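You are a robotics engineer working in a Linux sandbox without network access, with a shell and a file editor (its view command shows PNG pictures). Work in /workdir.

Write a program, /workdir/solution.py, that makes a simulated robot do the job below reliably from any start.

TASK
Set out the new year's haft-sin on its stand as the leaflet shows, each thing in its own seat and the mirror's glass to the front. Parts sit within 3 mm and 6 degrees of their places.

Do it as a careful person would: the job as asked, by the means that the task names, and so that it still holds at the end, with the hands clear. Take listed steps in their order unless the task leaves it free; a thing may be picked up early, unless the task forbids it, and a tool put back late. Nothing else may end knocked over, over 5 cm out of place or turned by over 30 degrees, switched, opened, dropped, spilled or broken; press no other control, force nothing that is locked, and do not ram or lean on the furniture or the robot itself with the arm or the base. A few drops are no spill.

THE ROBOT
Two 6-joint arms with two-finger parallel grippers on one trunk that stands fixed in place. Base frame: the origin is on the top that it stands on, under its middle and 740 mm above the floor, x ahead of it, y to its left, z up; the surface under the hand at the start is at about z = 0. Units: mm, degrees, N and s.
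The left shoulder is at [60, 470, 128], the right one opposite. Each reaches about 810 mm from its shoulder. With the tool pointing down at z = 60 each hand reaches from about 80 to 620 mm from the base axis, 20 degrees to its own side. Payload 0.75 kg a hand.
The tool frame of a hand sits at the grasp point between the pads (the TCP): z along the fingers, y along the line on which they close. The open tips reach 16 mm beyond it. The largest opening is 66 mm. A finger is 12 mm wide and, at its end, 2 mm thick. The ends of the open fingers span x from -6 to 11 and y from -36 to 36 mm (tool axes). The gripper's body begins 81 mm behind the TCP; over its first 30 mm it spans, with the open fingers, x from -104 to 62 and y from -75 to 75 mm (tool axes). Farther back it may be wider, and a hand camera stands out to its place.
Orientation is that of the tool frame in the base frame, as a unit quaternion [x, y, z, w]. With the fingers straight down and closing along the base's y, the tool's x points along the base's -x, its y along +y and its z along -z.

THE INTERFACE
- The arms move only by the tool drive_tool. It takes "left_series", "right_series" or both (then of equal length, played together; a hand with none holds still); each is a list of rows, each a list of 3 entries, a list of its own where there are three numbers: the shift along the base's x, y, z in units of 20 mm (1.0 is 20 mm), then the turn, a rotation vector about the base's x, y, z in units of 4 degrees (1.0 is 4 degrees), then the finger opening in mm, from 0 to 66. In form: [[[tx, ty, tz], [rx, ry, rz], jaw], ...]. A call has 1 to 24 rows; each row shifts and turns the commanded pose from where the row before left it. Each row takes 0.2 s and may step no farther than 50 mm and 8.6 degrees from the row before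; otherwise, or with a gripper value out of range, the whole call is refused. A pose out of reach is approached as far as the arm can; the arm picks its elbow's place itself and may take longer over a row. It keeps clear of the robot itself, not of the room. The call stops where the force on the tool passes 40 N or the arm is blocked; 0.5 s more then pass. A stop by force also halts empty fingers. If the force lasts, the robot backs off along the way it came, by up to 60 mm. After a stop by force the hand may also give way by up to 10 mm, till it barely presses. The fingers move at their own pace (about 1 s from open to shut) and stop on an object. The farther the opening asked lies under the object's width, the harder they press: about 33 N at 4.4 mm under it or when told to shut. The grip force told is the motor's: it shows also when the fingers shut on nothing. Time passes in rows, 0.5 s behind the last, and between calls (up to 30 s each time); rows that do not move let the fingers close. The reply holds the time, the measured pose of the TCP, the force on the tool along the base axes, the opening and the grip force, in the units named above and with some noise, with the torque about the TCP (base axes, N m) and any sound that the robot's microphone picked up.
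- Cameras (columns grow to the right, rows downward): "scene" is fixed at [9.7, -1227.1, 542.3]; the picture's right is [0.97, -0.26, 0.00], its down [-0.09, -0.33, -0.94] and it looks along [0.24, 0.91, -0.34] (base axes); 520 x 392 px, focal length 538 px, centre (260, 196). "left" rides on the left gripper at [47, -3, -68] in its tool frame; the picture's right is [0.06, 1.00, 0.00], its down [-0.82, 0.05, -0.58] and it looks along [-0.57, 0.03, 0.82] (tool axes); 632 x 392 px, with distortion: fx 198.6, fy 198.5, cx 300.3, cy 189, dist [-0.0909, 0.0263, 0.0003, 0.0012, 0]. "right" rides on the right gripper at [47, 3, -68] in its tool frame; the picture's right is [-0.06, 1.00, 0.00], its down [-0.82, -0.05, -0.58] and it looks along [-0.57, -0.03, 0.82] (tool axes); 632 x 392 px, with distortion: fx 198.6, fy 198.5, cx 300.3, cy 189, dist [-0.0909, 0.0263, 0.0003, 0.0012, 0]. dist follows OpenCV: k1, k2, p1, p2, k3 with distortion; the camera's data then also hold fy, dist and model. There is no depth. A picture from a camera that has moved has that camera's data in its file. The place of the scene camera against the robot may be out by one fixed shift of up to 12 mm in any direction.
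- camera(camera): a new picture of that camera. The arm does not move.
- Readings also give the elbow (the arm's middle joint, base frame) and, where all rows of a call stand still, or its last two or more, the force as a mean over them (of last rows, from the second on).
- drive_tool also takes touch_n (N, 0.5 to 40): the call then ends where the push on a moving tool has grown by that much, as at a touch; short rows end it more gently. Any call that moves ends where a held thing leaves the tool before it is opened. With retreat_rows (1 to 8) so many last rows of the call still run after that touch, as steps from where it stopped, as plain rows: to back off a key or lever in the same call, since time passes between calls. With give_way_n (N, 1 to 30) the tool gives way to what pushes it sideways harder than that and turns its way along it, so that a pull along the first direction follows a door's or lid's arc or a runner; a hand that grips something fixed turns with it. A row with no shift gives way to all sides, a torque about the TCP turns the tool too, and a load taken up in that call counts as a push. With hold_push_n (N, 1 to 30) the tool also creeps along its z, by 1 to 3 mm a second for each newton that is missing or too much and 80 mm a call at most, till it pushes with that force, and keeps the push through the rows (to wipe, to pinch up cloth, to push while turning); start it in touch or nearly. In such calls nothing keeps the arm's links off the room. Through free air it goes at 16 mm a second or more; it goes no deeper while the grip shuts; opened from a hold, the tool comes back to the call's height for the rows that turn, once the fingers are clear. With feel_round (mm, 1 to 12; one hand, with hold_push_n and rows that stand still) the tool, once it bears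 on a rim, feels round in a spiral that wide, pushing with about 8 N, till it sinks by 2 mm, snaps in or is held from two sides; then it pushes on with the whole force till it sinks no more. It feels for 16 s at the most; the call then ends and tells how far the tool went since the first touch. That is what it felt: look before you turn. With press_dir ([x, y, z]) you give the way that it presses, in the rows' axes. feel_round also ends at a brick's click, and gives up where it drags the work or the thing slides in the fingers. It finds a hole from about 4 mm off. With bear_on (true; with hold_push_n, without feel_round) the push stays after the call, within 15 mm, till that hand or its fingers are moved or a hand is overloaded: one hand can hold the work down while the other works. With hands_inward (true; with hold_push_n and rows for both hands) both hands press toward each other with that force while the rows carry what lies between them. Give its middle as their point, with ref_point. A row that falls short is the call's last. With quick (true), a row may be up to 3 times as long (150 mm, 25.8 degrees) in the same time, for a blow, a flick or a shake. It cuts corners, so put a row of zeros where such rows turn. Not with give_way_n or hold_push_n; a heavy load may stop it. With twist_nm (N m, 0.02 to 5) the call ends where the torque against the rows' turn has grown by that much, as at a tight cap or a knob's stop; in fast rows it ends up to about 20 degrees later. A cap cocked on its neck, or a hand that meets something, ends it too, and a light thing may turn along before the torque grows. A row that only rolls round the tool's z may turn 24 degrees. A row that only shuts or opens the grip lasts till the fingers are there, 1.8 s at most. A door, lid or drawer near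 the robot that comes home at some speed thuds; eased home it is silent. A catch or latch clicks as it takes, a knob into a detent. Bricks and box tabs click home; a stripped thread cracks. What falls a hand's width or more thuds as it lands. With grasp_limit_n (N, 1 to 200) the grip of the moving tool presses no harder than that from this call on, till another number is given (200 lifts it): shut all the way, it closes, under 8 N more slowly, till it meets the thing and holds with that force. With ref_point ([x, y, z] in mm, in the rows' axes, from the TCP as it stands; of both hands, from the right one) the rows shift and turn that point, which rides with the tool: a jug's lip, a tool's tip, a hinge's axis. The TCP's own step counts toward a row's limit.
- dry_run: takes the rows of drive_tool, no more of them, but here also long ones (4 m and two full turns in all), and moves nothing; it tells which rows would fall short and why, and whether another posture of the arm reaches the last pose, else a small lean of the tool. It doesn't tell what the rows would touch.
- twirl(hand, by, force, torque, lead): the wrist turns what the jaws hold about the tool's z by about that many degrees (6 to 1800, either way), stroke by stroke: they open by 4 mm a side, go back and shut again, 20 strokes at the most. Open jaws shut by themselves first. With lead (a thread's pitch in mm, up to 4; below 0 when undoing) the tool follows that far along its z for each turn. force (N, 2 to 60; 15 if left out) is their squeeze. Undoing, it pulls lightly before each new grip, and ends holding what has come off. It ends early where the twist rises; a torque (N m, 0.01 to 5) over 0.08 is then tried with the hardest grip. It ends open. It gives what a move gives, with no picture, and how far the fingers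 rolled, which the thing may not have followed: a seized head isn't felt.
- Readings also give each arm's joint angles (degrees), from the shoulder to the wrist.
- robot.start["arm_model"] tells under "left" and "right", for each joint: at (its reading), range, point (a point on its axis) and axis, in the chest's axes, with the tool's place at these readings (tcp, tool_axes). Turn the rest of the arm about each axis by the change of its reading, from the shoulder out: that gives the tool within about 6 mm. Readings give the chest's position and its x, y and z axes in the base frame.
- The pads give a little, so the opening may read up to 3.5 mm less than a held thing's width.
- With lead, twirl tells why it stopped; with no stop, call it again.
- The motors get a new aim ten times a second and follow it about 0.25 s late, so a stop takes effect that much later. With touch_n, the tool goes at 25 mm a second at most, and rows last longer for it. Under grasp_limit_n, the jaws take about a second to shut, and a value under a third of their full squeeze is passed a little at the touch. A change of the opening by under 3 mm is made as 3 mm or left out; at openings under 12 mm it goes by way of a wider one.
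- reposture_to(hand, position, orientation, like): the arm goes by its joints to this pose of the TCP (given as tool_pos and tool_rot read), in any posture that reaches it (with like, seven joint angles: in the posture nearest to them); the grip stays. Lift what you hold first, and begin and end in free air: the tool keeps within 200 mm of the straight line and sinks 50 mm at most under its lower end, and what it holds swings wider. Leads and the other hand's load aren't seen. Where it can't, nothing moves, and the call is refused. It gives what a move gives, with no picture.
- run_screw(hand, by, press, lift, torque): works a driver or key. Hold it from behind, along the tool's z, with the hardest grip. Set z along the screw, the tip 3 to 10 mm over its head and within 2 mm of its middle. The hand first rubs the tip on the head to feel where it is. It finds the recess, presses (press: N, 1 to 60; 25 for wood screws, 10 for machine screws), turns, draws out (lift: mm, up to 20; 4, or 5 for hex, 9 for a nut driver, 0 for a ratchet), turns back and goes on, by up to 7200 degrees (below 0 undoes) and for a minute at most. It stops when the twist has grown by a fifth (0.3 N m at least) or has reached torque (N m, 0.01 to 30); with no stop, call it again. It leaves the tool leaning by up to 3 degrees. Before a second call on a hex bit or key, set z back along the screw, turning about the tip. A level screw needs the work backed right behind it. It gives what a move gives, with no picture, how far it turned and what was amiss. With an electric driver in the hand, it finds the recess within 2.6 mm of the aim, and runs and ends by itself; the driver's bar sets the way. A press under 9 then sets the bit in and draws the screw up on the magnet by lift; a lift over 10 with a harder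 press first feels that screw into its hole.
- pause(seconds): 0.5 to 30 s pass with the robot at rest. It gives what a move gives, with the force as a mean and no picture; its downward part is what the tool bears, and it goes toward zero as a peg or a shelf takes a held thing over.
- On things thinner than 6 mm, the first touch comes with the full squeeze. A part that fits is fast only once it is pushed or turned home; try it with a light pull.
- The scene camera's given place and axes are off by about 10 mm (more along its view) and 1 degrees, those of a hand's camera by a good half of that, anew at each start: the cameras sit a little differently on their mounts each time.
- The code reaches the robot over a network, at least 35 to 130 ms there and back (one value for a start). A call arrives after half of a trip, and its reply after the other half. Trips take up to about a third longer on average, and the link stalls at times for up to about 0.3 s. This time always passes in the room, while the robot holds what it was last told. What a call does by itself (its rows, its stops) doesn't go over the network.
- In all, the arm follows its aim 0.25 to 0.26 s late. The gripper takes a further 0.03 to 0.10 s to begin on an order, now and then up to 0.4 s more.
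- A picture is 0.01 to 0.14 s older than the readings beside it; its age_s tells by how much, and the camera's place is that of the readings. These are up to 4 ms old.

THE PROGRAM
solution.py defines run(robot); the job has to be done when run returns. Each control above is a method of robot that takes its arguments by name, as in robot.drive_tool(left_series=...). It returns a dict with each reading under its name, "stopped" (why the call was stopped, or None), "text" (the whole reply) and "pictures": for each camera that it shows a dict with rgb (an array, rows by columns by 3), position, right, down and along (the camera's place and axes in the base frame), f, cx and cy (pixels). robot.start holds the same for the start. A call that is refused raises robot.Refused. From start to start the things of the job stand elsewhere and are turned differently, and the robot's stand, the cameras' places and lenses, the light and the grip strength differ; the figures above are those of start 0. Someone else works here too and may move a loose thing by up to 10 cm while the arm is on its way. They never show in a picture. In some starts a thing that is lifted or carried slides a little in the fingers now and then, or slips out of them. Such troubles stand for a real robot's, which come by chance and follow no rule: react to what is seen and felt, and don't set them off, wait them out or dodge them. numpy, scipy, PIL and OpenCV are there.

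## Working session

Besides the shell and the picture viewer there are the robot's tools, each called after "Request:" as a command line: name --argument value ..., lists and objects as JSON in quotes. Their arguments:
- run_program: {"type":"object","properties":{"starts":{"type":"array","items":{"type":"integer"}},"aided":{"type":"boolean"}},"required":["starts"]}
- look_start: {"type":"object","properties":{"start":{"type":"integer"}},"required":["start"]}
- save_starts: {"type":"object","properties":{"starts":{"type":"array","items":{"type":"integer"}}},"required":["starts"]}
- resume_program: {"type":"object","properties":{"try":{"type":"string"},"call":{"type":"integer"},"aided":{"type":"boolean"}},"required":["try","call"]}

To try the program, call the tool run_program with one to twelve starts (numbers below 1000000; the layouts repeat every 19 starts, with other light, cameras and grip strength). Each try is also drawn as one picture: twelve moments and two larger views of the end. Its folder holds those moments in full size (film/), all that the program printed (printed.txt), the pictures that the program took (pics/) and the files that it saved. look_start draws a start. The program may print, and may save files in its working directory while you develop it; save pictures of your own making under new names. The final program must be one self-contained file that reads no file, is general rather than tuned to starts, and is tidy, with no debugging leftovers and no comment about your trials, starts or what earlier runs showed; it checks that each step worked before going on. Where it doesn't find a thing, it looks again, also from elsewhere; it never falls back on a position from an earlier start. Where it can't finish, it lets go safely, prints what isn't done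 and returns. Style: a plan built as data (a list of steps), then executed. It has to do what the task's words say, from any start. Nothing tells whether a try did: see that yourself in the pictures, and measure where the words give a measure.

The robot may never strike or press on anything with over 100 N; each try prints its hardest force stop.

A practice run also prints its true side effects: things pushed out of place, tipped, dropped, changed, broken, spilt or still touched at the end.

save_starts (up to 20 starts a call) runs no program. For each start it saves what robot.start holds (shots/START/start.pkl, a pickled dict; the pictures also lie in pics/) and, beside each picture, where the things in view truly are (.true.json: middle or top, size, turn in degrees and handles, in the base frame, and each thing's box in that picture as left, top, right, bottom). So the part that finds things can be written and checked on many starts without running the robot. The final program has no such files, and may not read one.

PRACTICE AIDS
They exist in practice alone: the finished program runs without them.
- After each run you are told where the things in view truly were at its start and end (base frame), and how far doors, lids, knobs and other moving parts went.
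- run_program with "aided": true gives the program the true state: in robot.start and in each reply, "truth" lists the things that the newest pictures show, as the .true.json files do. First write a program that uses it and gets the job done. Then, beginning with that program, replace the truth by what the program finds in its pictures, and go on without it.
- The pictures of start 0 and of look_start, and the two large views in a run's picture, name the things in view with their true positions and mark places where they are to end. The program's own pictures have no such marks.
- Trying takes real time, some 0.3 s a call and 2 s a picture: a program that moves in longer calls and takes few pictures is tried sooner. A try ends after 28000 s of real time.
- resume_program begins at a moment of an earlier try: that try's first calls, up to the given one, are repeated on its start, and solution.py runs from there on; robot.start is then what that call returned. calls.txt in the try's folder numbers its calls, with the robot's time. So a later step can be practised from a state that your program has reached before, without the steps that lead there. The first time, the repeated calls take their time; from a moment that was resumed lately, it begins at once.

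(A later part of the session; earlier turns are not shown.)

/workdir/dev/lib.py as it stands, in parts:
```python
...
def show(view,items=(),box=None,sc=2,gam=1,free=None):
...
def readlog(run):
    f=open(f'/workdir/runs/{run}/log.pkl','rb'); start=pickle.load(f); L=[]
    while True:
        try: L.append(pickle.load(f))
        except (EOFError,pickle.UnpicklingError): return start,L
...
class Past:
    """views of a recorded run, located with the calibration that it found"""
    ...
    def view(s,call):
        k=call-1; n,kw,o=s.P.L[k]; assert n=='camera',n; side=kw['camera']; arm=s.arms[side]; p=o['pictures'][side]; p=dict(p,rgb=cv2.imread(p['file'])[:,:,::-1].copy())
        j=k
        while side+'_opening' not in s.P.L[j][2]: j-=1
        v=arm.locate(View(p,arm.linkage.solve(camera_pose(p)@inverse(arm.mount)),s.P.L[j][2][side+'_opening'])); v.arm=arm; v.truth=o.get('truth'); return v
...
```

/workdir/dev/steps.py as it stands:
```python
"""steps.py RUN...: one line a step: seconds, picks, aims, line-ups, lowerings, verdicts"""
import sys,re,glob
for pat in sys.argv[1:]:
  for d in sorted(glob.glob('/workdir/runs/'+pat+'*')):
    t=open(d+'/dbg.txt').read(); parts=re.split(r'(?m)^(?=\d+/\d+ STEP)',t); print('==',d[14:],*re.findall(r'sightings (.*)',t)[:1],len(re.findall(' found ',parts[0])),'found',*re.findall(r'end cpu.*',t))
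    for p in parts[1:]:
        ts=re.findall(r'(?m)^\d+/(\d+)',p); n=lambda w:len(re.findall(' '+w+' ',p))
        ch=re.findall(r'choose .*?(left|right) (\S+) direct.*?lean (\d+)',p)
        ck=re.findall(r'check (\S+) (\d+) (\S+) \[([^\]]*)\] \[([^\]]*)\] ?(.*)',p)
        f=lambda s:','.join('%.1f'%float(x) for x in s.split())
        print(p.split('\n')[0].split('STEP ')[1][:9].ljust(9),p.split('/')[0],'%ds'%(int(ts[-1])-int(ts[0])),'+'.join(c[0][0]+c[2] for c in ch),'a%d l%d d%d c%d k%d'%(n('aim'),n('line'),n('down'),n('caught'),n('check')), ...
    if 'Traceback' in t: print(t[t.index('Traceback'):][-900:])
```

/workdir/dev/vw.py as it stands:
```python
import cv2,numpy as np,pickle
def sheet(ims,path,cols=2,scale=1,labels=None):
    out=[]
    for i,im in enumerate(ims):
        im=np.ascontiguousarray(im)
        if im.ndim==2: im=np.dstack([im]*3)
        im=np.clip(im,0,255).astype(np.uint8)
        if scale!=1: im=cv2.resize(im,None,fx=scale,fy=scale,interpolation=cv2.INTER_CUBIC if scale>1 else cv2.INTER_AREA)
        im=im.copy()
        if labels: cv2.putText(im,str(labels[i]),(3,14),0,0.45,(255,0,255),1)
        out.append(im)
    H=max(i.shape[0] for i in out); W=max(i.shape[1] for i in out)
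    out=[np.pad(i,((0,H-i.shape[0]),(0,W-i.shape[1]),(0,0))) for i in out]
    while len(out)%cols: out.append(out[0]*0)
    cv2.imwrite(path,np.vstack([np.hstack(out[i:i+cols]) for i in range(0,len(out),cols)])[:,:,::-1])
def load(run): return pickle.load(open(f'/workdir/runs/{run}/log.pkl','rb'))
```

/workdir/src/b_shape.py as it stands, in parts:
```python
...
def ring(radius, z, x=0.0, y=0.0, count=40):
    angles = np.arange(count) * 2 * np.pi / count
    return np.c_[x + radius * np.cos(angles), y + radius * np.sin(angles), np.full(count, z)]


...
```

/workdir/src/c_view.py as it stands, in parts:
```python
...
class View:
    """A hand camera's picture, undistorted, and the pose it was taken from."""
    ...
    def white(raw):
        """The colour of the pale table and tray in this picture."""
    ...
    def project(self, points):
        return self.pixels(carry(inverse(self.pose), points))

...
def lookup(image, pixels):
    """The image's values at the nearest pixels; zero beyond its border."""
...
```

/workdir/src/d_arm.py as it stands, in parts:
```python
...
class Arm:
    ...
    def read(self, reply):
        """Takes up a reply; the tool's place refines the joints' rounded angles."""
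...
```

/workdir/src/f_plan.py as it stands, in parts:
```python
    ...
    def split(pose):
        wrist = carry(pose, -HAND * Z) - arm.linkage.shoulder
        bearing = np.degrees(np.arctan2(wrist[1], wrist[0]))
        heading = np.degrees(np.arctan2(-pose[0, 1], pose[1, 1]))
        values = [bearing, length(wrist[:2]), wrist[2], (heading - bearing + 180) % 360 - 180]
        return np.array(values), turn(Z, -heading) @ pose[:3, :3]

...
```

Request:
run_program --starts '[59,60,61,63,65,66]' --aided true

```text
start 59: the program ran to its end; ended at 4040 s after 1726 calls; force stops 0; side effects: none; picture: runs/036_start59/film.png
truly, at the start (base frame, mm): white sumac bowl middle [146.0, -101.0, 21.0], turned -30.0 degrees; small yellow bowl middle [340.0, 451.0, 17.0], turned 28.0 degrees; blue coin bowl middle [520.0, 318.0, 25.0], turned -43.0 degrees; small purple bowl middle [336.0, -323.0, 23.0], turned -128.0 degrees; pink pudding bowl middle [346.0, -220.0, 23.0], turned -46.0 degrees; teal sprout bowl middle [228.0, 351.0, 37.0], turned 120.0 degrees; green oleaster bowl middle [187.0, -326.0, 23.0], turned -12.0 degrees; small red apple middle [320.0, 308.0, 26.0], turned -6.0 degrees; garlic bulb middle [437.0, -278.0, 26.0], turned 113.0 degrees; red wooden egg middle [483.0, 459.0, 24.0], turned 30.0 degrees; blue wooden egg middle [486.0, 5.0, 30.0], turned 2.0 degrees; arched mirror middle [505.0, -275.0, 81.0], turned -90.0 degrees; brass candlestick middle [410.0, 342.0, 40.0], turned -8.0 degrees; red candle middle [510.0, -65.0, 49.0], turned -90.0 degrees; brass candlestick middle [489.0, 222.0, 40.0], turned 33.0 degrees; red candle middle [510.0, -135.0, 49.0], turned -90.0 degrees
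truly, at the end (base frame, mm): white sumac bowl middle [263.0, 123.0, 36.0], turned 11.0 degrees; small yellow bowl middle [262.0, 49.0, 32.0], turned -30.0 degrees; blue coin bowl middle [261.0, -27.0, 34.0], turned -155.0 degrees; small purple bowl middle [263.0, -104.0, 32.0], turned -150.0 degrees; pink pudding bowl middle [346.0, -220.0, 23.0], turned -46.0 degrees; teal sprout bowl middle [333.0, 10.0, 46.0], turned 36.0 degrees; green oleaster bowl middle [333.0, -67.0, 36.0], turned 80.0 degrees; small red apple middle [264.0, 49.0, 46.0], turned 8.0 degrees; garlic bulb middle [437.0, -278.0, 26.0], turned 113.0 degrees; red wooden egg middle [336.0, 152.0, 53.0], turned -25.0 degrees; blue wooden egg middle [336.0, -132.0, 53.0], turned -76.0 degrees; arched mirror middle [412.0, 10.0, 102.0], turned -90.0 degrees; brass candlestick middle [413.0, -112.0, 67.0], turned -107.0 degrees; red candle middle [412.0, 132.0, 127.0], turned -55.0 degrees; brass candlestick middle [412.0, 132.0, 67.0], turned 25.0 degrees; red candle middle [413.0, -112.0, 127.0], turned -76.0 degrees
pudding bowl: the pudding bowl isn't where it was
pudding bowl: the pudding bowl isn't where it was
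pudding bowl: it isn't to be seen
purple bowl: the purple bowl isn't where it was
garlic: the garlic isn't where it was
garlic: the garlic isn't where it was
garlic: the garlic isn't where it was
garlic: it isn't to be seen
apple: left arm: the apple has slipped out
pudding bowl: the pudding bowl isn't where it was
pudding bowl: it isn't to be seen
garlic: the garlic isn't where it was
garlic: the garlic isn't where it was
garlic: it isn't to be seen
pudding bowl: it isn't to be seen
garlic: it isn't to be seen
Not done: pudding bowl, garlic

start 60: the program ran to its end; ended at 1085 s after 587 calls; force stops 0; side effects: none; picture: runs/036_start60/film.png
truly, at the start (base frame, mm): white sumac bowl middle [67.0, -180.0, 21.0], turned -114.0 degrees; small yellow bowl middle [282.0, 361.0, 23.0], turned -80.0 degrees; blue coin bowl middle [505.0, 88.0, 25.0], turned 179.0 degrees; small purple bowl middle [142.0, -72.0, 17.0], turned -89.0 degrees; pink pudding bowl middle [432.0, -429.0, 17.0], turned -85.0 degrees; teal sprout bowl middle [152.0, 349.0, 31.0], turned 76.0 degrees; green oleaster bowl middle [355.0, -215.0, 27.0], turned -90.0 degrees; small red apple middle [396.0, 357.0, 26.0], turned 6.0 degrees; garlic bulb middle [448.0, -249.0, 26.0], turned 76.0 degrees; red wooden egg middle [470.0, 325.0, 33.0], turned -90.0 degrees; blue wooden egg middle [440.0, 245.0, 33.0], turned -90.0 degrees; arched mirror middle [505.0, -275.0, 81.0], turned -90.0 degrees; brass candlestick middle [523.0, 312.0, 40.0], turned -7.0 degrees; red candle middle [510.0, -65.0, 49.0], turned -90.0 degrees; brass candlestick middle [279.0, 268.0, 40.0], turned 47.0 degrees; red candle middle [510.0, -135.0, 49.0], turned -90.0 degrees
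truly, at the end (base frame, mm): white sumac bowl middle [263.0, 125.0, 36.0], turned 162.0 degrees; small yellow bowl middle [261.0, 49.0, 32.0], turned -120.0 degrees; blue coin bowl middle [261.0, -28.0, 34.0], turned 91.0 degrees; small purple bowl middle [262.0, -104.0, 32.0], turned -140.0 degrees; pink pudding bowl middle [332.0, 87.0, 32.0], turned -60.0 degrees; teal sprout bowl middle [332.0, 10.0, 46.0], turned -87.0 degrees; green oleaster bowl middle [333.0, -65.0, 36.0], turned 20.0 degrees; small red apple middle [262.0, 49.0, 46.0], turned -34.0 degrees; garlic bulb middle [262.0, -104.0, 47.0], turned 108.0 degrees; red wooden egg middle [336.0, 152.0, 53.0], turned -132.0 degrees; blue wooden egg middle [336.0, -132.0, 53.0], turned -80.0 degrees; arched mirror middle [412.0, 10.0, 102.0], turned -91.0 degrees; brass candlestick middle [413.0, -111.0, 67.0], turned -70.0 degrees; red candle middle [412.0, 133.0, 127.0], turned -59.0 degrees; brass candlestick middle [411.0, 133.0, 67.0], turned 48.0 degrees; red candle middle [412.0, -111.0, 127.0], turned -79.0 degrees
garlic: right arm: the garlic has slipped out
The haft-sin is set out.

start 61: the program ran to its end; ended at 1377 s after 735 calls; force stops 0; side effects: none; picture: runs/036_start61/film.png
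truly, at the start (base frame, mm): white sumac bowl middle [462.0, -371.0, 21.0], turned -69.0 degrees; small yellow bowl middle [306.0, 389.0, 23.0], turned -164.0 degrees; blue coin bowl middle [523.0, 402.0, 25.0], turned -101.0 degrees; small purple bowl middle [86.0, -225.0, 17.0], turned 131.0 degrees; pink pudding bowl middle [420.0, -203.0, 23.0], turned 107.0 degrees; teal sprout bowl middle [177.0, 111.0, 31.0], turned -91.0 degrees; green oleaster bowl middle [338.0, -150.0, 27.0], turned -178.0 degrees; small red apple middle [431.0, 411.0, 26.0], turned -133.0 degrees; garlic bulb middle [500.0, 52.0, 26.0], turned -97.0 degrees; red wooden egg middle [504.0, 277.0, 30.0], turned 127.0 degrees; blue wooden egg middle [440.0, 295.0, 33.0], turned -90.0 degrees; arched mirror middle [505.0, -225.0, 81.0], turned -90.0 degrees; brass candlestick middle [328.0, 319.0, 40.0], turned -101.0 degrees; red candle middle [510.0, -15.0, 49.0], turned -90.0 degrees; brass candlestick middle [494.0, 111.0, 40.0], turned -176.0 degrees; red candle middle [510.0, -85.0, 49.0], turned -90.0 degrees
truly, at the end (base frame, mm): white sumac bowl middle [262.0, 174.0, 36.0], turned -118.0 degrees; small yellow bowl middle [261.0, 99.0, 32.0], turned 157.0 degrees; blue coin bowl middle [263.0, 21.0, 34.0], turned -96.0 degrees; small purple bowl middle [262.0, -55.0, 32.0], turned 77.0 degrees; pink pudding bowl middle [333.0, 136.0, 32.0], turned 118.0 degrees; teal sprout bowl middle [332.0, 60.0, 46.0], turned -159.0 degrees; green oleaster bowl middle [332.0, -15.0, 36.0], turned -172.0 degrees; small red apple middle [262.0, 97.0, 46.0], turned 175.0 degrees; garlic bulb middle [263.0, -54.0, 47.0], turned -127.0 degrees; red wooden egg middle [336.0, 202.0, 53.0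], turned 122.0 degrees; blue wooden egg middle [336.0, -82.0, 53.0], turned -92.0 degrees; arched mirror middle [412.0, 60.0, 102.0], turned -90.0 degrees; brass candlestick middle [413.0, -63.0, 67.0], turned -95.0 degrees; red candle middle [413.0, 181.0, 127.0], turned -98.0 degrees; brass candlestick middle [413.0, 181.0, 67.0], turned 177.0 degrees; red candle middle [413.0, -63.0, 127.0], turned -91.0 degrees
pudding bowl: the pudding bowl isn't where it was
pudding bowl: right arm: the pudding bowl has slipped out
pudding bowl: the right arm has no clear way
pudding bowl: left arm: the pudding bowl has slipped out
pudding bowl: the pudding bowl lies otherwise than it seemed
The haft-sin is set out.

start 63: the program ran to its end; ended at 939 s after 550 calls; force stops 0; side effects: none; picture: runs/036_start63/film.png
truly, at the start (base frame, mm): white sumac bowl middle [129.0, -31.0, 21.0], turned 2.0 degrees; small yellow bowl middle [265.0, 380.0, 23.0], turned -90.0 degrees; blue coin bowl middle [356.0, 416.0, 25.0], turned 40.0 degrees; small purple bowl middle [53.0, -219.0, 17.0], turned -48.0 degrees; pink pudding bowl middle [312.0, -381.0, 17.0], turned -15.0 degrees; teal sprout bowl middle [117.0, 290.0, 31.0], turned 40.0 degrees; green oleaster bowl middle [355.0, -165.0, 27.0], turned -90.0 degrees; garlic bulb middle [412.0, -250.0, 26.0], turned -1.0 degrees; red wooden egg middle [470.0, 375.0, 33.0], turned -90.0 degrees; blue wooden egg middle [322.0, 308.0, 30.0], turned -84.0 degrees; arched mirror middle [505.0, -225.0, 81.0], turned -90.0 degrees; brass candlestick middle [396.0, 519.0, 34.0], turned -100.0 degrees; red candle middle [510.0, -15.0, 49.0], turned -90.0 degrees; brass candlestick middle [532.0, 86.0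, 40.0], turned 105.0 degrees; red candle middle [510.0, -85.0, 49.0], turned -90.0 degrees; haft-sin stand middle [336.0, 60.0, 24.0], turned -90.0 degrees
truly, at the end (base frame, mm): white sumac bowl middle [262.0, 173.0, 36.0], turned 49.0 degrees; small yellow bowl middle [261.0, 99.0, 32.0], turned -121.0 degrees; blue coin bowl middle [263.0, 23.0, 34.0], turned -63.0 degrees; small purple bowl middle [262.0, -54.0, 32.0], turned -117.0 degrees; pink pudding bowl middle [332.0, 137.0, 32.0], turned 82.0 degrees; teal sprout bowl middle [332.0, 61.0, 46.0], turned -21.0 degrees; green oleaster bowl middle [332.0, -16.0, 36.0], turned -70.0 degrees; small red apple middle [262.0, 97.0, 46.0], turned -69.0 degrees; garlic bulb middle [263.0, -54.0, 47.0], turned 32.0 degrees; red wooden egg middle [336.0, 202.0, 53.0], turned -131.0 degrees; blue wooden egg middle [336.0, -82.0, 53.0], turned -55.0 degrees; arched mirror middle [412.0, 60.0, 102.0], turned -90.0 degrees; brass candlestick middle [412.0, -62.0, 67.0], turned -124.0 degrees; red candle middle [412.0, 181.0, 127.0], turned -98.0 degrees; brass candlestick middle [412.0, 181.0, 67.0], turned 94.0 degrees; red candle middle [412.0, -62.0, 127.0], turned -87.0 degrees
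The haft-sin is set out.

start 65: the program ran to its end; ended at 1567 s after 741 calls; force stops 0; side effects: none; picture: runs/036_start65/film.png
truly, at the start (base frame, mm): white sumac bowl middle [445.0, -299.0, 27.0], turned -111.0 degrees; small yellow bowl middle [77.0, 124.0, 17.0], turned -62.0 degrees; blue coin bowl middle [158.0, 331.0, 19.0], turned -73.0 degrees; small purple bowl middle [324.0, -388.0, 19.0], turned 147.0 degrees; pink pudding bowl middle [246.0, -211.0, 23.0], turned -26.0 degrees; teal sprout bowl middle [265.0, 235.0, 37.0], turned -90.0 degrees; green oleaster bowl middle [355.0, -215.0, 27.0], turned -90.0 degrees; small red apple middle [168.0, 148.0, 20.0], turned 72.0 degrees; garlic bulb middle [426.0, -216.0, 26.0], turned -135.0 degrees; red wooden egg middle [337.0, 223.0, 30.0], turned 132.0 degrees; blue wooden egg middle [301.0, 339.0, 30.0], turned 79.0 degrees; arched mirror middle [505.0, -275.0, 81.0], turned -90.0 degrees; brass candlestick middle [443.0, 463.0, 34.0], turned 179.0 degrees; red candle middle [510.0, -65.0, 49.0], turned -90.0 degrees; brass candlestick middle [512.0, 7.0, 40.0], turned -149.0 degrees; red candle middle [510.0, -135.0, 49.0], turned -90.0 degrees
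truly, at the end (base frame, mm): white sumac bowl middle [262.0, 124.0, 36.0], turned -115.0 degrees; small yellow bowl middle [263.0, 47.0, 32.0], turned -43.0 degrees; blue coin bowl middle [262.0, -27.0, 34.0], turned -35.0 degrees; small purple bowl middle [263.0, -104.0, 32.0], turned 152.0 degrees; pink pudding bowl middle [333.0, 86.0, 32.0], turned -47.0 degrees; teal sprout bowl middle [331.0, 11.0, 46.0], turned -170.0 degrees; green oleaster bowl middle [331.0, -67.0, 36.0], turned 18.0 degrees; small red apple middle [264.0, 44.0, 46.0], turned 41.0 degrees; garlic bulb middle [263.0, -103.0, 47.0], turned -109.0 degrees; red wooden egg middle [336.0, 152.0, 53.0], turned 95.0 degrees; blue wooden egg middle [336.0, -132.0, 53.0], turned 5.0 degrees; arched mirror middle [412.0, 10.0, 102.0], turned -90.0 degrees; brass candlestick middle [411.0, -113.0, 67.0], turned 135.0 degrees; red candle middle [413.0, 132.0, 127.0], turned -107.0 degrees; brass candlestick middle [413.0, 132.0, 67.0], turned -170.0 degrees; red candle middle [411.0, -113.0, 127.0], turned -80.0 degrees
right candlestick: right arm: the candlestick has slipped out
right candlestick: the candlestick wasn't gripped
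right candlestick: the candlestick wasn't gripped
right candlestick: the candlestick wasn't gripped
right candlestick: the candlestick wasn't gripped
right candlestick: the candlestick wasn't gripped
apple: left arm: the apple has slipped out
apple: the apple lies otherwise than it seemed
apple: the apple isn't where it was
apple: the apple lies otherwise than it seemed
The haft-sin is set out.

start 66: the program ran to its end; ended at 1021 s after 565 calls; force stops 0; side effects: none; picture: runs/036_start66/film.png
truly, at the start (base frame, mm): white sumac bowl middle [238.0, -348.0, 27.0], turned -12.0 degrees; small yellow bowl middle [233.0, 276.0, 23.0], turned -124.0 degrees; blue coin bowl middle [431.0, 406.0, 19.0], turned 110.0 degrees; small purple bowl middle [204.0, -439.0, 18.0], turned 28.0 degrees; pink pudding bowl middle [270.0, -259.0, 23.0], turned -7.0 degrees; teal sprout bowl middle [501.0, -28.0, 37.0], turned -90.0 degrees; green oleaster bowl middle [306.0, -463.0, 21.0], turned -76.0 degrees; small red apple middle [87.0, 51.0, 20.0], turned 131.0 degrees; garlic bulb middle [355.0, -257.0, 26.0], turned -142.0 degrees; red wooden egg middle [314.0, 171.0, 30.0], turned 71.0 degrees; blue wooden egg middle [440.0, 195.0, 33.0], turned -90.0 degrees; arched mirror middle [505.0, -325.0, 81.0], turned -90.0 degrees; brass candlestick middle [515.0, 172.0, 40.0], turned -107.0 degrees; red candle middle [510.0, -115.0, 49.0], turned -90.0 degrees; brass candlestick middle [389.0, 162.0, 40.0], turned 172.0 degrees; red candle middle [510.0, -185.0, 49.0], turned -90.0 degrees
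truly, at the end (base frame, mm): white sumac bowl middle [263.0, 75.0, 36.0], turned 33.0 degrees; small yellow bowl middle [262.0, -2.0, 32.0], turned -114.0 degrees; blue coin bowl middle [262.0, -77.0, 34.0], turned -60.0 degrees; small purple bowl middle [262.0, -155.0, 32.0], turned 41.0 degrees; pink pudding bowl middle [333.0, 35.0, 32.0], turned 41.0 degrees; teal sprout bowl middle [332.0, -40.0, 46.0], turned -25.0 degrees; green oleaster bowl middle [332.0, -117.0, 36.0], turned 65.0 degrees; small red apple middle [262.0, -3.0, 46.0], turned 161.0 degrees; garlic bulb middle [264.0, -154.0, 47.0], turned -59.0 degrees; red wooden egg middle [336.0, 102.0, 53.0], turned 62.0 degrees; blue wooden egg middle [336.0, -182.0, 53.0], turned -151.0 degrees; arched mirror middle [412.0, -40.0, 102.0], turned -91.0 degrees; brass candlestick middle [412.0, 82.0, 67.0], turned -124.0 degrees; red candle middle [412.0, 82.0, 127.0], turned -96.0 degrees; brass candlestick middle [411.0, -163.0, 67.0], turned 85.0 degrees; brass weight of 500 g middle [250.0, 750.0, 39.0], turned 90.0 degrees
left candlestick: the candlestick isn't where it was
The haft-sin is set out.
```

```bash
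cd /workdir && grep 'found ' runs/036_start59/dbg.txt | head -16 | cut -c1-80 | awk '{printf "%s %s %s; ",$3,$4,$NF}'; echo; grep 'watch pudd\|hunt pudd\|watch garl\|hunt garl\|watch purple\|hunt purple' runs/036_start59/dbg.txt | cut -c1-150 | head -22; sed -n '1,125p' src/c_view.py
```

```text
red egg 0.90; apple [320.61 0.74; candle [ 0.70; candle [507.09 0.69; blue egg 0.66; sumac bowl 0.59; coin bowl 0.57; candlestick [488.37 0.53; candlestick [410.31 0.52; yellow bowl 0.42; sprout bowl 0.41; purple bowl 0.28; oleaster bowl 0.24; mirror [ 0.19; garlic [ 0.16; garlic [ 0.18; 
117/209   hunt pudding bowl 60 0.49 115 46.22 [343.6  -31.95  61.54] [0. 0. 1.] T 346,-220,6 t0
117/209   hunt pudding bowl 78 0.46 158 32.87 [345.1  -44.97  55.2 ] [-0. -0.  1.] T 346,-220,6 t0
117/209   hunt pudding bowl 37 0.44 76 15.26 [326.75 -23.62  46.99] [-0.  0.  1.] T 346,-220,6 t0
117/209   hunt garlic 1 0.39 26 -21.66 [256.49  72.18  48.73] [-0.82  0.48  0.31] T 437,-278,6 t0
117/209   hunt garlic 19 0.44 37 3.26 [327.16  85.27  42.62] [-0.  0.  1.] T 437,-278,6 t0
117/209   hunt garlic 0 0.44 23 -22.88 [333.97   7.19  17.52] [-0. -0.  1.] T 437,-278,6 t0
154/293   hunt pudding bowl 50 0.36 125 -41.91 [ 341.58 -222.36   19.12] [ 0.   -0.01  1.  ] T 346,-220,6 t0
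154/293   hunt pudding bowl 54 0.52 100 27.69 [355.64  21.9   19.98] [0. 0. 1.] T 346,-220,6 t0
154/293   hunt pudding bowl 39 0.45 122 -19.79 [401.76  85.64  64.45] [-0.47  0.68  0.56] T 346,-220,6 t0
154/293   hunt garlic 0 0.19 14 -12.59 [  40.38 -586.87   26.94] [-0. -0.  1.] T 437,-278,6 t0
154/293   hunt garlic -4 0.52 35 -29.73 [324.21   8.93  22.65] [-0. -0.  1.] T 437,-278,6 t0
154/293   hunt garlic 0 0.00 0 0.00 [305.56 -18.19  20.  ] [0. 0. 1.] T 437,-278,6 t0
393/721   watch pudding bowl 0.37 55 0.00 [-5.37 -9.93 -0.31  0.02 -0.11  0.67] [350.28  11.98   2.66] T 346,-220,6 t0
398/733   hunt pudding bowl 222 0.29 125 337.99 [246.77  81.82  87.97] [-0.68 -0.66  0.32] T 346,-220,6 t0
398/733   hunt pudding bowl 201 0.37 176 278.74 [258.13  -5.59  68.84] [-0.77  0.12  0.63] T 346,-220,6 t0
398/733   hunt pudding bowl 262 0.35 125 419.75 [226.43  55.22  93.23] [-0.59 -0.66  0.46] T 346,-220,6 t0
401/753   hunt pudding bowl 143 0.32 81 223.70 [282.51  53.62  88.9 ] [-0.74 -0.36  0.56] T 346,-220,6 t0
401/753   hunt pudding bowl 91 0.29 60 136.93 [402.63 138.47  62.16] [-0.77  0.49  0.41] T 346,-220,6 t0
401/753   hunt pudding bowl 204 0.40 176 289.60 [256.64  -7.1   64.29] [-0.78  0.14  0.61] T 346,-220,6 t0
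406/777   hunt pudding bowl 143 0.32 81 223.70 [282.51  53.62  88.9 ] [-0.74 -0.36  0.56] T 346,-220,6 t0
406/777   hunt pudding bowl 91 0.29 60 136.93 [402.63 138.47  62.16] [-0.77  0.49  0.41] T 346,-220,6 t0
406/777   hunt pudding bowl 85 0.49 103 89.99 [360.91 -35.06  60.65] [0.01 0.06 1.  ] T 346,-220,6 t0
# ------------------------------------------------------------------ pictures

# Hue, saturation and value, with the table as white.
COLOURS = {
    "red": ((-10, 9), (0.42, 1), (0.45, 2)),
    "gold": ((35, 52), (0.33, 1), (0.45, 2)),
    "green": ((110, 150), (0.16, 1), (0.5, 2)),
    "grass": ((72, 150), (0.28, 1), (0, 0.62)),
    "teal": ((175, 198), (0.2, 1), (0.45, 2)),
    "blue": ((212, 234), (0.2, 1), (0.4, 2)),
    "purple": ((254, 282), (0.22, 1), (0, 2)),
    "lilac": ((240, 310), (0.035, 0.16), (0.55, 2)),
    "pink": ((305, 352), (0.09, 0.3), (0.8, 2)),
    "wine": ((330, 351), (0.2, 0.7), (0, 0.75)),
    "brown": ((5, 26), (0.22, 0.7), (0, 0.85)),
    "wood": ((10, 27), (0.16, 0.8), (0, 1.0)),
    "white": ((0, 360), (0, 0.13), (0.8, 2)),
}
TONES = np.float32([[0.35, 1.2, 0.4], [0.45, -1.2, 0.4], [0.2, 0, -0.8]])  # brightness and two tints


def within(values, low, high):
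    """1 between two bounds, fading to 0 a third beyond either."""
    return np.minimum(3 * values / max(low, 1e-6) - 2, 4 - 3 * values / high).clip(0, 1)


class View:
    """A hand camera's picture, undistorted, and the pose it was taken from."""

    BORDER = np.array([24, 16])

    def __init__(self, picture, joints, jaw):
        self.joints, self.jaw = joints, jaw
        self.pose = self.tool = None
        self.focal = np.array([picture["f"], picture.get("fy", picture["f"])])
        centre = np.array([picture["cx"], picture["cy"]])
        self.centre = centre + self.BORDER
        raw = np.asarray(picture["rgb"], np.float32) / 255
        self.size = np.array(raw.shape[1::-1]) + 2 * self.BORDER
        lens = [np.c_[np.r_[np.diag(self.focal), [[0, 0]]], np.r_[c, 1]] for c in (centre, self.centre)]
        maps = cv2.initUndistortRectifyMap(lens[0], np.array(picture.get("dist", [0.] * 5), float),
                                           None, lens[1], tuple(self.size.tolist()), cv2.CV_32FC1)
        self.inside = cv2.remap(np.ones(raw.shape[:2], np.uint8), *maps, cv2.INTER_NEAREST)
        rgb = cv2.remap(raw, *maps, cv2.INTER_CUBIC, borderMode=cv2.BORDER_REPLICATE)
        rgb = cv2.GaussianBlur(rgb / self.white(raw), (0, 0), 0.6).clip(0.01, None)
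        self.tones = rgb @ TONES
        self.hsv = cv2.cvtColor(rgb, cv2.COLOR_RGB2HSV).astype(np.float16)

    @staticmethod
    def white(raw):
        """The colour of the pale table and tray in this picture."""
        pixels = cv2.blur(raw, (5, 5))[::4, ::4].reshape(-1, 3)
        top, bottom = pixels.max(1), pixels.min(1)
        pale = (bottom > 0.68 * top) & (top > 0.55 * np.percentile(top, 95))
        if pale.sum() < 50:
            return np.float32([0.8, 0.8, 0.8])
        unclipped = pale & (top < 0.97)
        tinted = pixels[unclipped if unclipped.sum() > 50 else pale]
        tint = np.median(tinted / tinted.mean(1, keepdims=True), 0)
        return (tint * np.median(pixels[pale].mean(1))).astype(np.float32)

    def like(self, colour, pixels):
        """How much each of these pixels looks like a named colour, from 0 to 1."""
        hue, saturation, value = np.moveaxis(lookup(self.hsv, pixels).astype(np.float32), -1, 0)
        (first, last), saturations, values = COLOURS[colour]
        off_hue = abs((hue - (first + last) / 2 + 180) % 360 - 180) - (last - first) / 2
        return (1 - off_hue / 8).clip(0, 1) * within(saturation, *saturations) * within(value, *values)

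    def agreement(self, pixels, pieces):
        """From 0.4 to 1: whether each pixel has the colour of its piece."""
        colours, found = np.array([piece.colour for piece in pieces]), np.full(pixels.shape[:-1], 0.5)
        for colour in COLOURS.keys() & set(colours):
            found[..., colours == colour] = self.like(colour, pixels[..., colours == colour, :])
        return 0.4 + 0.6 * found

    def pixels(self, local):
        """Pixels of points given in the camera's own axes."""
        return local[..., :2] / np.maximum(local[..., 2:], 1e-3) * self.focal + self.centre

    def project(self, points):
        return self.pixels(carry(inverse(self.pose), points))

    def on_level(self, pixels, height):
        """Where the rays through these pixels meet a level plane."""
        flat = (np.asarray(pixels, float) - self.centre) / self.focal
        rays = np.concatenate([flat, np.ones(flat.shape[:-1] + (1,))], -1) @ self.pose[:3, :3].T
        eye = self.pose[:3, 3]
        return eye + rays * (height - eye[2]) / np.minimum(rays[..., 2:], -1e-3)

    def hulls(self, shape, pose):
        """(piece, its hull in pixels, the hull's corners on the thing), back to front."""
        local = inverse(self.pose) @ pose
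        eye = inverse(local)[:3, 3]
        for solid in sorted(shape, key=lambda s: -abs(s.points[:, 2].mean() - eye[2])):
            for piece in [solid] + [d for d in solid.decals if d.faces(eye)]:
                seen = carry(local, piece.points)
                ahead = seen[:, 2] > 3
                if ahead.sum() >= 3:
                    pixels = self.pixels(seen[ahead])
                    order = cv2.convexHull(pixels.astype(np.float32), returnPoints=False)[:, 0]
                    yield piece, pixels[order], piece.points[ahead][order]

    def paint(self, hulls):
        """A picture of which hull lies on top at each pixel, counted from 1."""
        labels = np.zeros(self.size[::-1], np.uint8)
        for number, (_, pixels, _) in enumerate(hulls, 1):
            cv2.fillConvexPoly(labels, np.rint(pixels * 16).astype(np.int32), number % 256 or 1, shift=4)
        return labels

    def unhidden(self, bodies=()):
        """The pixels that neither the fingers nor these (shape, pose) bodies cover."""
        bodies = list(bodies) + [(finger_shape(self.jaw, part), self.tool) for part in FINGER_PARTS]
        covered = self.paint(h for shape, pose in bodies for h in self.hulls(shape, pose))
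        free = (self.inside > 0) & (covered == 0)
        return cv2.erode(free.astype(np.uint8), np.ones((7, 7), np.uint8), borderValue=0)

    def outline(self, shape, pose, free, spacing=3.0):
        """Visible edge points on the thing, their outward normals and their pieces."""
        hulls = list(self.hulls(shape, pose))
        labels, local = self.paint(hulls), inverse(self.pose) @ pose
        found = [(np.zeros((0, 3)), np.zeros((0, 2)), np.zeros(0, object))]
        for number, (piece, pixels, corners) in enumerate(hulls, 1):
            sides = np.roll(pixels, -1, 0) - pixels
            spans = length(sides, axis=1) + 1e-9
            along = np.arange(0, spans.sum(), spacing)
```

```bash
cd /workdir && python - <<'E'
import sys; sys.path.insert(0,'dev')
from lib import *
A=Past('036_start59'); ims=[]
calls=[k+1 for k,(n,kw,o) in enumerate(A.P.L[:78]) if n=='camera' and kw['camera']=='right']
for c in (calls[1],calls[4],calls[6]):
    n,kw,o=A.P.L[c-1]; raw=cv2.imread(o['pictures']['right']['file'])[:,:,::-1]; v=A.view(c)
    ims+= [cv2.resize(raw,(474,294)),cv2.resize(show(v,sc=1),(474,294))]
    P=np.array([(346-4,-222,40),(437-4,-280,30),(336-4,-325,20)],float)
    print(c,View.white(raw.astype(np.float32)/255),[lookup(v.hsv,v.project(p+ring(26.3*(i==0)+8*(i>0),0,count=12))).astype(float).T.round(2) for i,p in enumerate(P[:2])][0:2] if c==calls[4] else '')
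sheet(ims[0::2]+ims[1::2],'v/a.png',3)
E
```

```text
45 [1.03 1.01 0.96] 
51 [1.03 1.01 0.95] [array([[256.5 , 244.75, 230.38, 239.  , 229.38, 222.5 , 222.38, 222.  ,  36.75,  33.84, 340.5 , 235.  ],
       [  0.05,   0.05,   0.06,   0.05,   0.07,   0.08,   0.08,   0.08,   0.07,   0.07,   0.08,   0.06],
       [  0.99,   0.99,   1.01,   0.98,   1.03,   1.05,   1.05,   1.05,   0.34,   0.35,   0.7 ,   1.03]]), array([[223.5 , 222.38, 223.  , 222.25, 222.38, 228.5 ,  33.22,  37.84,  52.03,  43.06,  34.66,  16.58],
       [  0.07,   0.08,   0.08,   0.08,   0.08,   0.05,   0.05,   0.06,   0.05,   0.04,   0.05,   0.02],
       [  1.01,   1.05,   1.05,   1.05,   1.05,   0.71,   0.32,   0.34,   0.34,   0.35,   0.34,   0.36]])]
55 [1.04 1.   0.94] 
```

View /workdir/v/a.png

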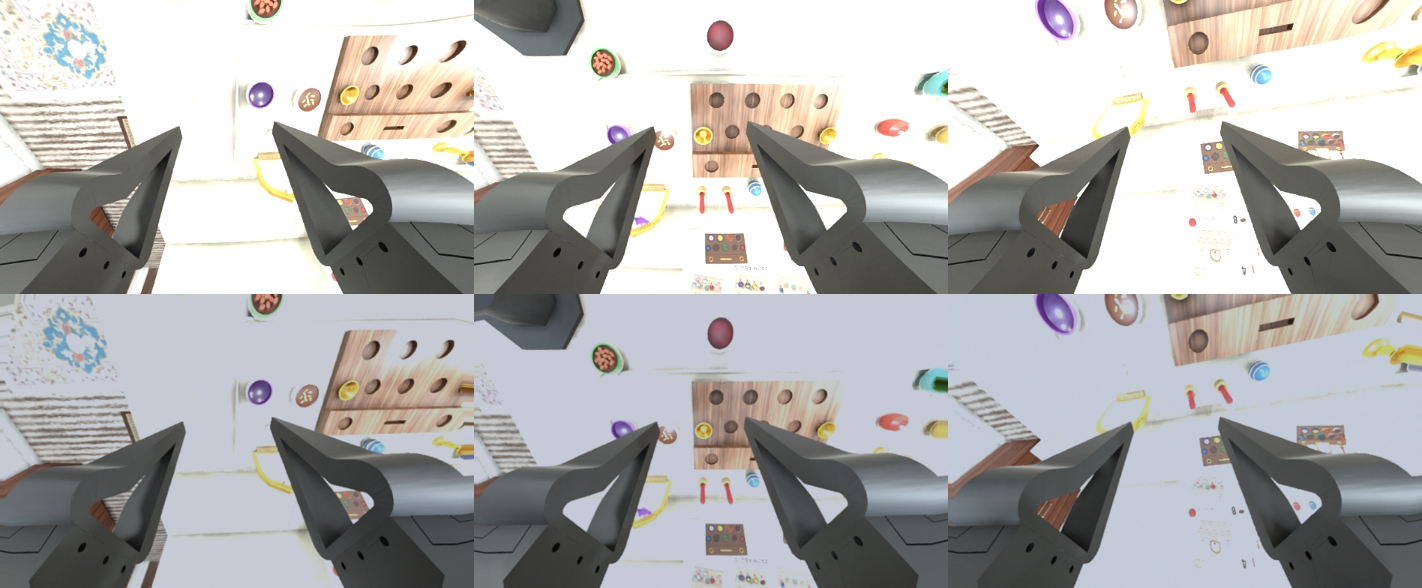

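Request:
save_starts --starts '[1000,1001,1002,1003,1004,1005,1006,1007,1008,1009,1010,1011,1012,1013,1014,1015,1016,1017,1018,1019]'

```text
shots/1000: start.pkl, pics/000_scene.true.json, pics/000_right.true.json, pics/000_left.true.json
shots/1001: start.pkl, pics/000_scene.true.json, pics/000_right.true.json, pics/000_left.true.json
shots/1002: start.pkl, pics/000_scene.true.json, pics/000_right.true.json, pics/000_left.true.json
shots/1003: start.pkl, pics/000_scene.true.json, pics/000_right.true.json, pics/000_left.true.json
shots/1004: start.pkl, pics/000_scene.true.json, pics/000_right.true.json, pics/000_left.true.json
shots/1005: start.pkl, pics/000_scene.true.json, pics/000_right.true.json, pics/000_left.true.json
shots/1006: start.pkl, pics/000_scene.true.json, pics/000_right.true.json, pics/000_left.true.json
shots/1007: start.pkl, pics/000_scene.true.json, pics/000_right.true.json, pics/000_left.true.json
shots/1008: start.pkl, pics/000_scene.true.json, pics/000_right.true.json, pics/000_left.true.json
shots/1009: start.pkl, pics/000_scene.true.json, pics/000_right.true.json, pics/000_left.true.json
shots/1010: start.pkl, pics/000_scene.true.json, pics/000_right.true.json, pics/000_left.true.json
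shots/1011: start.pkl, pics/000_scene.true.json, pics/000_right.true.json, pics/000_left.true.json
shots/1012: start.pkl, pics/000_scene.true.json, pics/000_right.true.json, pics/000_left.true.json
shots/1013: start.pkl, pics/000_scene.true.json, pics/000_right.true.json, pics/000_left.true.json
shots/1014: start.pkl, pics/000_scene.true.json, pics/000_right.true.json, pics/000_left.true.json
shots/1015: start.pkl, pics/000_scene.true.json, pics/000_right.true.json, pics/000_left.true.json
shots/1016: start.pkl, pics/000_scene.true.json, pics/000_right.true.json, pics/000_left.true.json
shots/1017: start.pkl, pics/000_scene.true.json, pics/000_right.true.json, pics/000_left.true.json
shots/1018: start.pkl, pics/000_scene.true.json, pics/000_right.true.json, pics/000_left.true.json
shots/1019: start.pkl, pics/000_scene.true.json, pics/000_right.true.json, pics/000_left.true.json
```

Request:
save_starts --starts '[1020,1021,1022,1023,1024,1025,1026,1027,1028,1029,1030,1031,1032,1033,1034,1035,1036,1037,1038,1039]'

```text
shots/1020: start.pkl, pics/000_scene.true.json, pics/000_right.true.json, pics/000_left.true.json
shots/1021: start.pkl, pics/000_scene.true.json, pics/000_right.true.json, pics/000_left.true.json
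shots/1022: start.pkl, pics/000_scene.true.json, pics/000_right.true.json, pics/000_left.true.json
shots/1023: start.pkl, pics/000_scene.true.json, pics/000_right.true.json, pics/000_left.true.json
shots/1024: start.pkl, pics/000_scene.true.json, pics/000_right.true.json, pics/000_left.true.json
shots/1025: start.pkl, pics/000_scene.true.json, pics/000_right.true.json, pics/000_left.true.json
shots/1026: start.pkl, pics/000_scene.true.json, pics/000_right.true.json, pics/000_left.true.json
shots/1027: start.pkl, pics/000_scene.true.json, pics/000_right.true.json, pics/000_left.true.json
shots/1028: start.pkl, pics/000_scene.true.json, pics/000_right.true.json, pics/000_left.true.json
shots/1029: start.pkl, pics/000_scene.true.json, pics/000_right.true.json, pics/000_left.true.json
shots/1030: start.pkl, pics/000_scene.true.json, pics/000_right.true.json, pics/000_left.true.json
shots/1031: start.pkl, pics/000_scene.true.json, pics/000_right.true.json, pics/000_left.true.json
shots/1032: start.pkl, pics/000_scene.true.json, pics/000_right.true.json, pics/000_left.true.json
shots/1033: start.pkl, pics/000_scene.true.json, pics/000_right.true.json, pics/000_left.true.json
shots/1034: start.pkl, pics/000_scene.true.json, pics/000_right.true.json, pics/000_left.true.json
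shots/1035: start.pkl, pics/000_scene.true.json, pics/000_right.true.json, pics/000_left.true.json
shots/1036: start.pkl, pics/000_scene.true.json, pics/000_right.true.json, pics/000_left.true.json
shots/1037: start.pkl, pics/000_scene.true.json, pics/000_right.true.json, pics/000_left.true.json
shots/1038: start.pkl, pics/000_scene.true.json, pics/000_right.true.json, pics/000_left.true.json
shots/1039: start.pkl, pics/000_scene.true.json, pics/000_right.true.json, pics/000_left.true.json
```

Request:
save_starts --starts '[1040,1041,1042,1043,1044,1045,1046,1047,1048,1049,1050,1051,1052,1053,1054,1055,1056,1057,1058,59]'

```text
shots/1040: start.pkl, pics/000_scene.true.json, pics/000_right.true.json, pics/000_left.true.json
shots/1041: start.pkl, pics/000_scene.true.json, pics/000_right.true.json, pics/000_left.true.json
shots/1042: start.pkl, pics/000_scene.true.json, pics/000_right.true.json, pics/000_left.true.json
shots/1043: start.pkl, pics/000_scene.true.json, pics/000_right.true.json, pics/000_left.true.json
shots/1044: start.pkl, pics/000_scene.true.json, pics/000_right.true.json, pics/000_left.true.json
shots/1045: start.pkl, pics/000_scene.true.json, pics/000_right.true.json, pics/000_left.true.json
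shots/1046: start.pkl, pics/000_scene.true.json, pics/000_right.true.json, pics/000_left.true.json
shots/1047: start.pkl, pics/000_scene.true.json, pics/000_right.true.json, pics/000_left.true.json
shots/1048: start.pkl, pics/000_scene.true.json, pics/000_right.true.json, pics/000_left.true.json
shots/1049: start.pkl, pics/000_scene.true.json, pics/000_right.true.json, pics/000_left.true.json
shots/1050: start.pkl, pics/000_scene.true.json, pics/000_right.true.json, pics/000_left.true.json
shots/1051: start.pkl, pics/000_scene.true.json, pics/000_right.true.json, pics/000_left.true.json
shots/1052: start.pkl, pics/000_scene.true.json, pics/000_right.true.json, pics/000_left.true.json
shots/1053: start.pkl, pics/000_scene.true.json, pics/000_right.true.json, pics/000_left.true.json
shots/1054: start.pkl, pics/000_scene.true.json, pics/000_right.true.json, pics/000_left.true.json
shots/1055: start.pkl, pics/000_scene.true.json, pics/000_right.true.json, pics/000_left.true.json
shots/1056: start.pkl, pics/000_scene.true.json, pics/000_right.true.json, pics/000_left.true.json
shots/1057: start.pkl, pics/000_scene.true.json, pics/000_right.true.json, pics/000_left.true.json
shots/1058: start.pkl, pics/000_scene.true.json, pics/000_right.true.json, pics/000_left.true.json
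shots/59: start.pkl, pics/000_scene.true.json, pics/000_right.true.json, pics/000_left.true.json
```

```bash
cd /workdir && python - <<'E'
import glob,cv2,numpy as np
R=[]
for d in glob.glob('shots/*'):
    n=int(d.split('/')[1]); row=[n]
    for cam in ('left','right','scene'):
        im=cv2.imread(f'{d}/pics/000_{cam}.png'); top=im[:150] if cam!='scene' else im
        row+=[(top.min(2)>=250).mean(),np.percentile(top.mean(2),75),im.mean()]
    R.append(row)
R=np.array(R); np.set_printoptions(precision=2,suppress=True,linewidth=160)
print(len(R)); 
for j,c in ((2,'left'),(5,'right'),(8,'scene')): print(c,'p75 level percentiles',np.percentile(R[:,j],[0,5,25,50,75,90,95,100]))
o=np.argsort(-np.maximum(R[:,1],R[:,4])); print(R[o[:14]])
o=np.argsort(np.minimum(R[:,2],R[:,5])); print(R[o[:4]])
print('corr',np.corrcoef(R[:,[2,5,8]].T))
E
```

```text
79
left p75 level percentiles [161.33 177.17 191.33 204.33 220.   232.4  240.07 250.  ]
right p75 level percentiles [173.33 176.8  190.33 204.   213.17 227.73 237.73 255.  ]
scene p75 level percentiles [155.67 166.33 185.5  192.33 199.33 207.2  212.73 226.67]
[[  59.      0.02  240.67  154.85    0.61  255.    196.22    0.    197.33  140.52]
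 [1019.      0.    223.    144.99    0.15  237.    151.81    0.    213.33  158.56]
 [1008.      0.15  246.33  159.88    0.02  237.67  143.83    0.    202.    144.77]
 [1045.      0.13  250.    161.82    0.    193.    123.95    0.    205.33  152.88]
 [  17.      0.1   236.67  150.96    0.    185.    123.3     0.    204.67  148.86]
 [1049.      0.08  235.33  156.58    0.    196.33  131.54    0.    185.33  133.85]
 [1034.      0.    201.67  134.63    0.07  244.    151.32    0.    184.33  136.12]
 [1024.      0.07  242.67  157.2     0.04  240.67  151.27    0.    187.33  143.54]
 [1002.      0.06  227.    148.29    0.    208.    124.55    0.    189.    135.53]
 [   0.      0.06  231.67  143.23    0.    217.    138.76    0.03  221.    164.79]
 [1033.      0.    193.    116.66    0.06  238.33  152.63    0.05  226.67  159.19]
 [1054.      0.05  236.    147.61    0.    195.33  128.22    0.    189.33  139.89]
 [1018.      0.    204.    147.74    0.04  227.33  151.27    0.01  205.67  148.02]
 [1048.      0.04  229.67  154.43    0.    204.33  134.07    0.    191.    144.45]]
[[   4.      0.    161.33  106.77    0.    179.    109.91    0.    198.67  145.67]
 [   7.      0.    162.33   98.64    0.    184.    116.88    0.    162.33  121.16]
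 [1032.      0.    170.    113.47    0.    210.33  137.02    0.    176.    131.95]
 [1012.      0.    203.67  136.35    0.    173.33  112.86    0.    166.33  120.28]]
corr [[1.   0.18 0.16]
 [0.18 1.   0.28]
 [0.16 0.28 1.  ]]
```

```bash
cd /workdir && python - <<'E'
import sys; sys.path.insert(0,'dev')
from lib import *
for run in ('036_start59','036_start60'):
  start,L=readlog(run)
  for side in ('left','right'):
    R=[]
    for n,kw,o in L:
        if n=='camera' and kw['camera']==side:
            im=cv2.imread(o['pictures'][side]['file']); R.append(((im[:160].min(2)>=250).mean(),im.mean(),np.median(im[330:380,20:80]),np.percentile(im[:160].mean(2),75)))
    R=np.array(R); print(run,side,len(R),np.percentile(R,[0,10,50,90,100],axis=0).T.round(2).tolist())
start,L=readlog('036_start59')
t=open('runs/036_start59/dbg.txt').read().splitlines()
cs=[int(l.split('/')[0]) for l in t if re.search('watch (sumac|oleaster|purple|garlic|mirror)',l)]
ims=[]
for c in cs[:1]+cs[3:4]+cs[5:6]+cs[7:13]:
    n,kw,o=L[c-1]; ims.append(cv2.resize(cv2.imread(o['pictures'][kw['camera']]['file'])[:,:,::-1],(442,274)))
sheet(ims,'v/a.png',3)
E
python dev/steps.py 036_start59 | cut -c1-130 | head -19
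```

```text
== 036_start59 [(13, 6), (13, 6)] 14 found end cpu 1261.37
blue egg  154 58s l20 a2 l3 d1 c0 k0
left cand 175 30s l5 a2 l2 d1 c0 k1 0.85 86/87 [-0.0,-0.2,0.8,-0.3,0.5,0.4] T 412,132,33 t0
right can 195 83s l0+r10 a5 l9 d2 c0 k1 0.90 69/70 [1.3,0.8,0.5,0.2,0.1,-0.0] T 413,-112,33 t0
left cand 241 45s l40 a3 l7 d1 c0 k1 0.97 60/65 [-2.3,1.0,-0.1,0.7,2.1,-0.0] T 412,132,84 t0
right can 268 45s r15 a3 l9 d1 c0 k1 0.97 31/33 [1.4,1.5,-3.4,0.8,-1.0,0.1] T 413,-112,84 t0
mirror Tr 297 45s r30 a3 l4 d1 c0 k1 0.95 163/165 [1.5,-1.2,-0.6,-0.0,-0.7,-1.2] T 412,10,27 t0
oleaster  327 60s r5 a3 l17 d1 c0 k1 0.96 178/178 [0.5,-1.0,0.6,-0.0,-0.3,-0.2] T 333,-67,15 t0
sprout bo 366 52s l5 a2 l4 d1 c0 k1 0.86 125/126 [-0.9,0.2,0.0,-0.1,0.7,0.3] T 331,10,15 t0 neighbour yellow bowl [341.12 451.01  
pudding b 391 507s l15+l20 a0 l0 d0 c0 k0 TROUBLE the pudding bowl isn't where it was TROUBLE the pudding bowl isn't where it was 
blue egg  580 48s r5 a2 l5 d1 c0 k1 0.83 77/81 [-0.5,0.1,1.6,0.5,0.4,0.0] T 336,-132,29 t0
red egg T 603 39s l5 a2 l2 d1 c0 k1 0.90 98/99 [-0.0,-0.4,-0.0,0.7,-0.3,-0.2] T 336,152,28 t1
purple bo 623 46s r0+r0 a2 l5 d1 c0 k1 0.98 231/231 [0.5,-0.1,0.2,0.1,-0.6,0.5] T 263,-104,15 t0 TROUBLE the purple bowl isn't whe
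coin bowl 648 46s l15 a2 l4 d1 c0 k1 0.95 177/176 [-1.2,0.9,0.2,0.0,-0.0,0.8] T 261,-27,15 t0
yellow bo 673 54s l0 a3 l11 d1 c0 k1 0.93 207/209 [0.2,0.7,-0.1,-0.8,-0.1,1.1] T 262,49,15 t0
sumac bow 705 41s l15 a2 l7 d1 c0 k1 0.98 241/241 [0.8,-1.2,0.6,-0.2,-0.2,-0.1] T 263,123,15 t0
garlic Tr 732 0s r30+r30+l30+r30 a0 l0 d0 c0 k0
coin bowl 732 326s r0+r30+r120+r120 a2 l2 d1 c0 k0 TROUBLE the garlic isn't where it was
sprout bo 851 679s l0+r110+l20 a2 l2 d1 c0 k0 TROUBLE the garlic isn't where it was TROUBLE the garlic isn't where it was TROUBLE Traceback (most recent call last):
  File "<stdin>", line 9, in <module>
KeyError: 'file'
```

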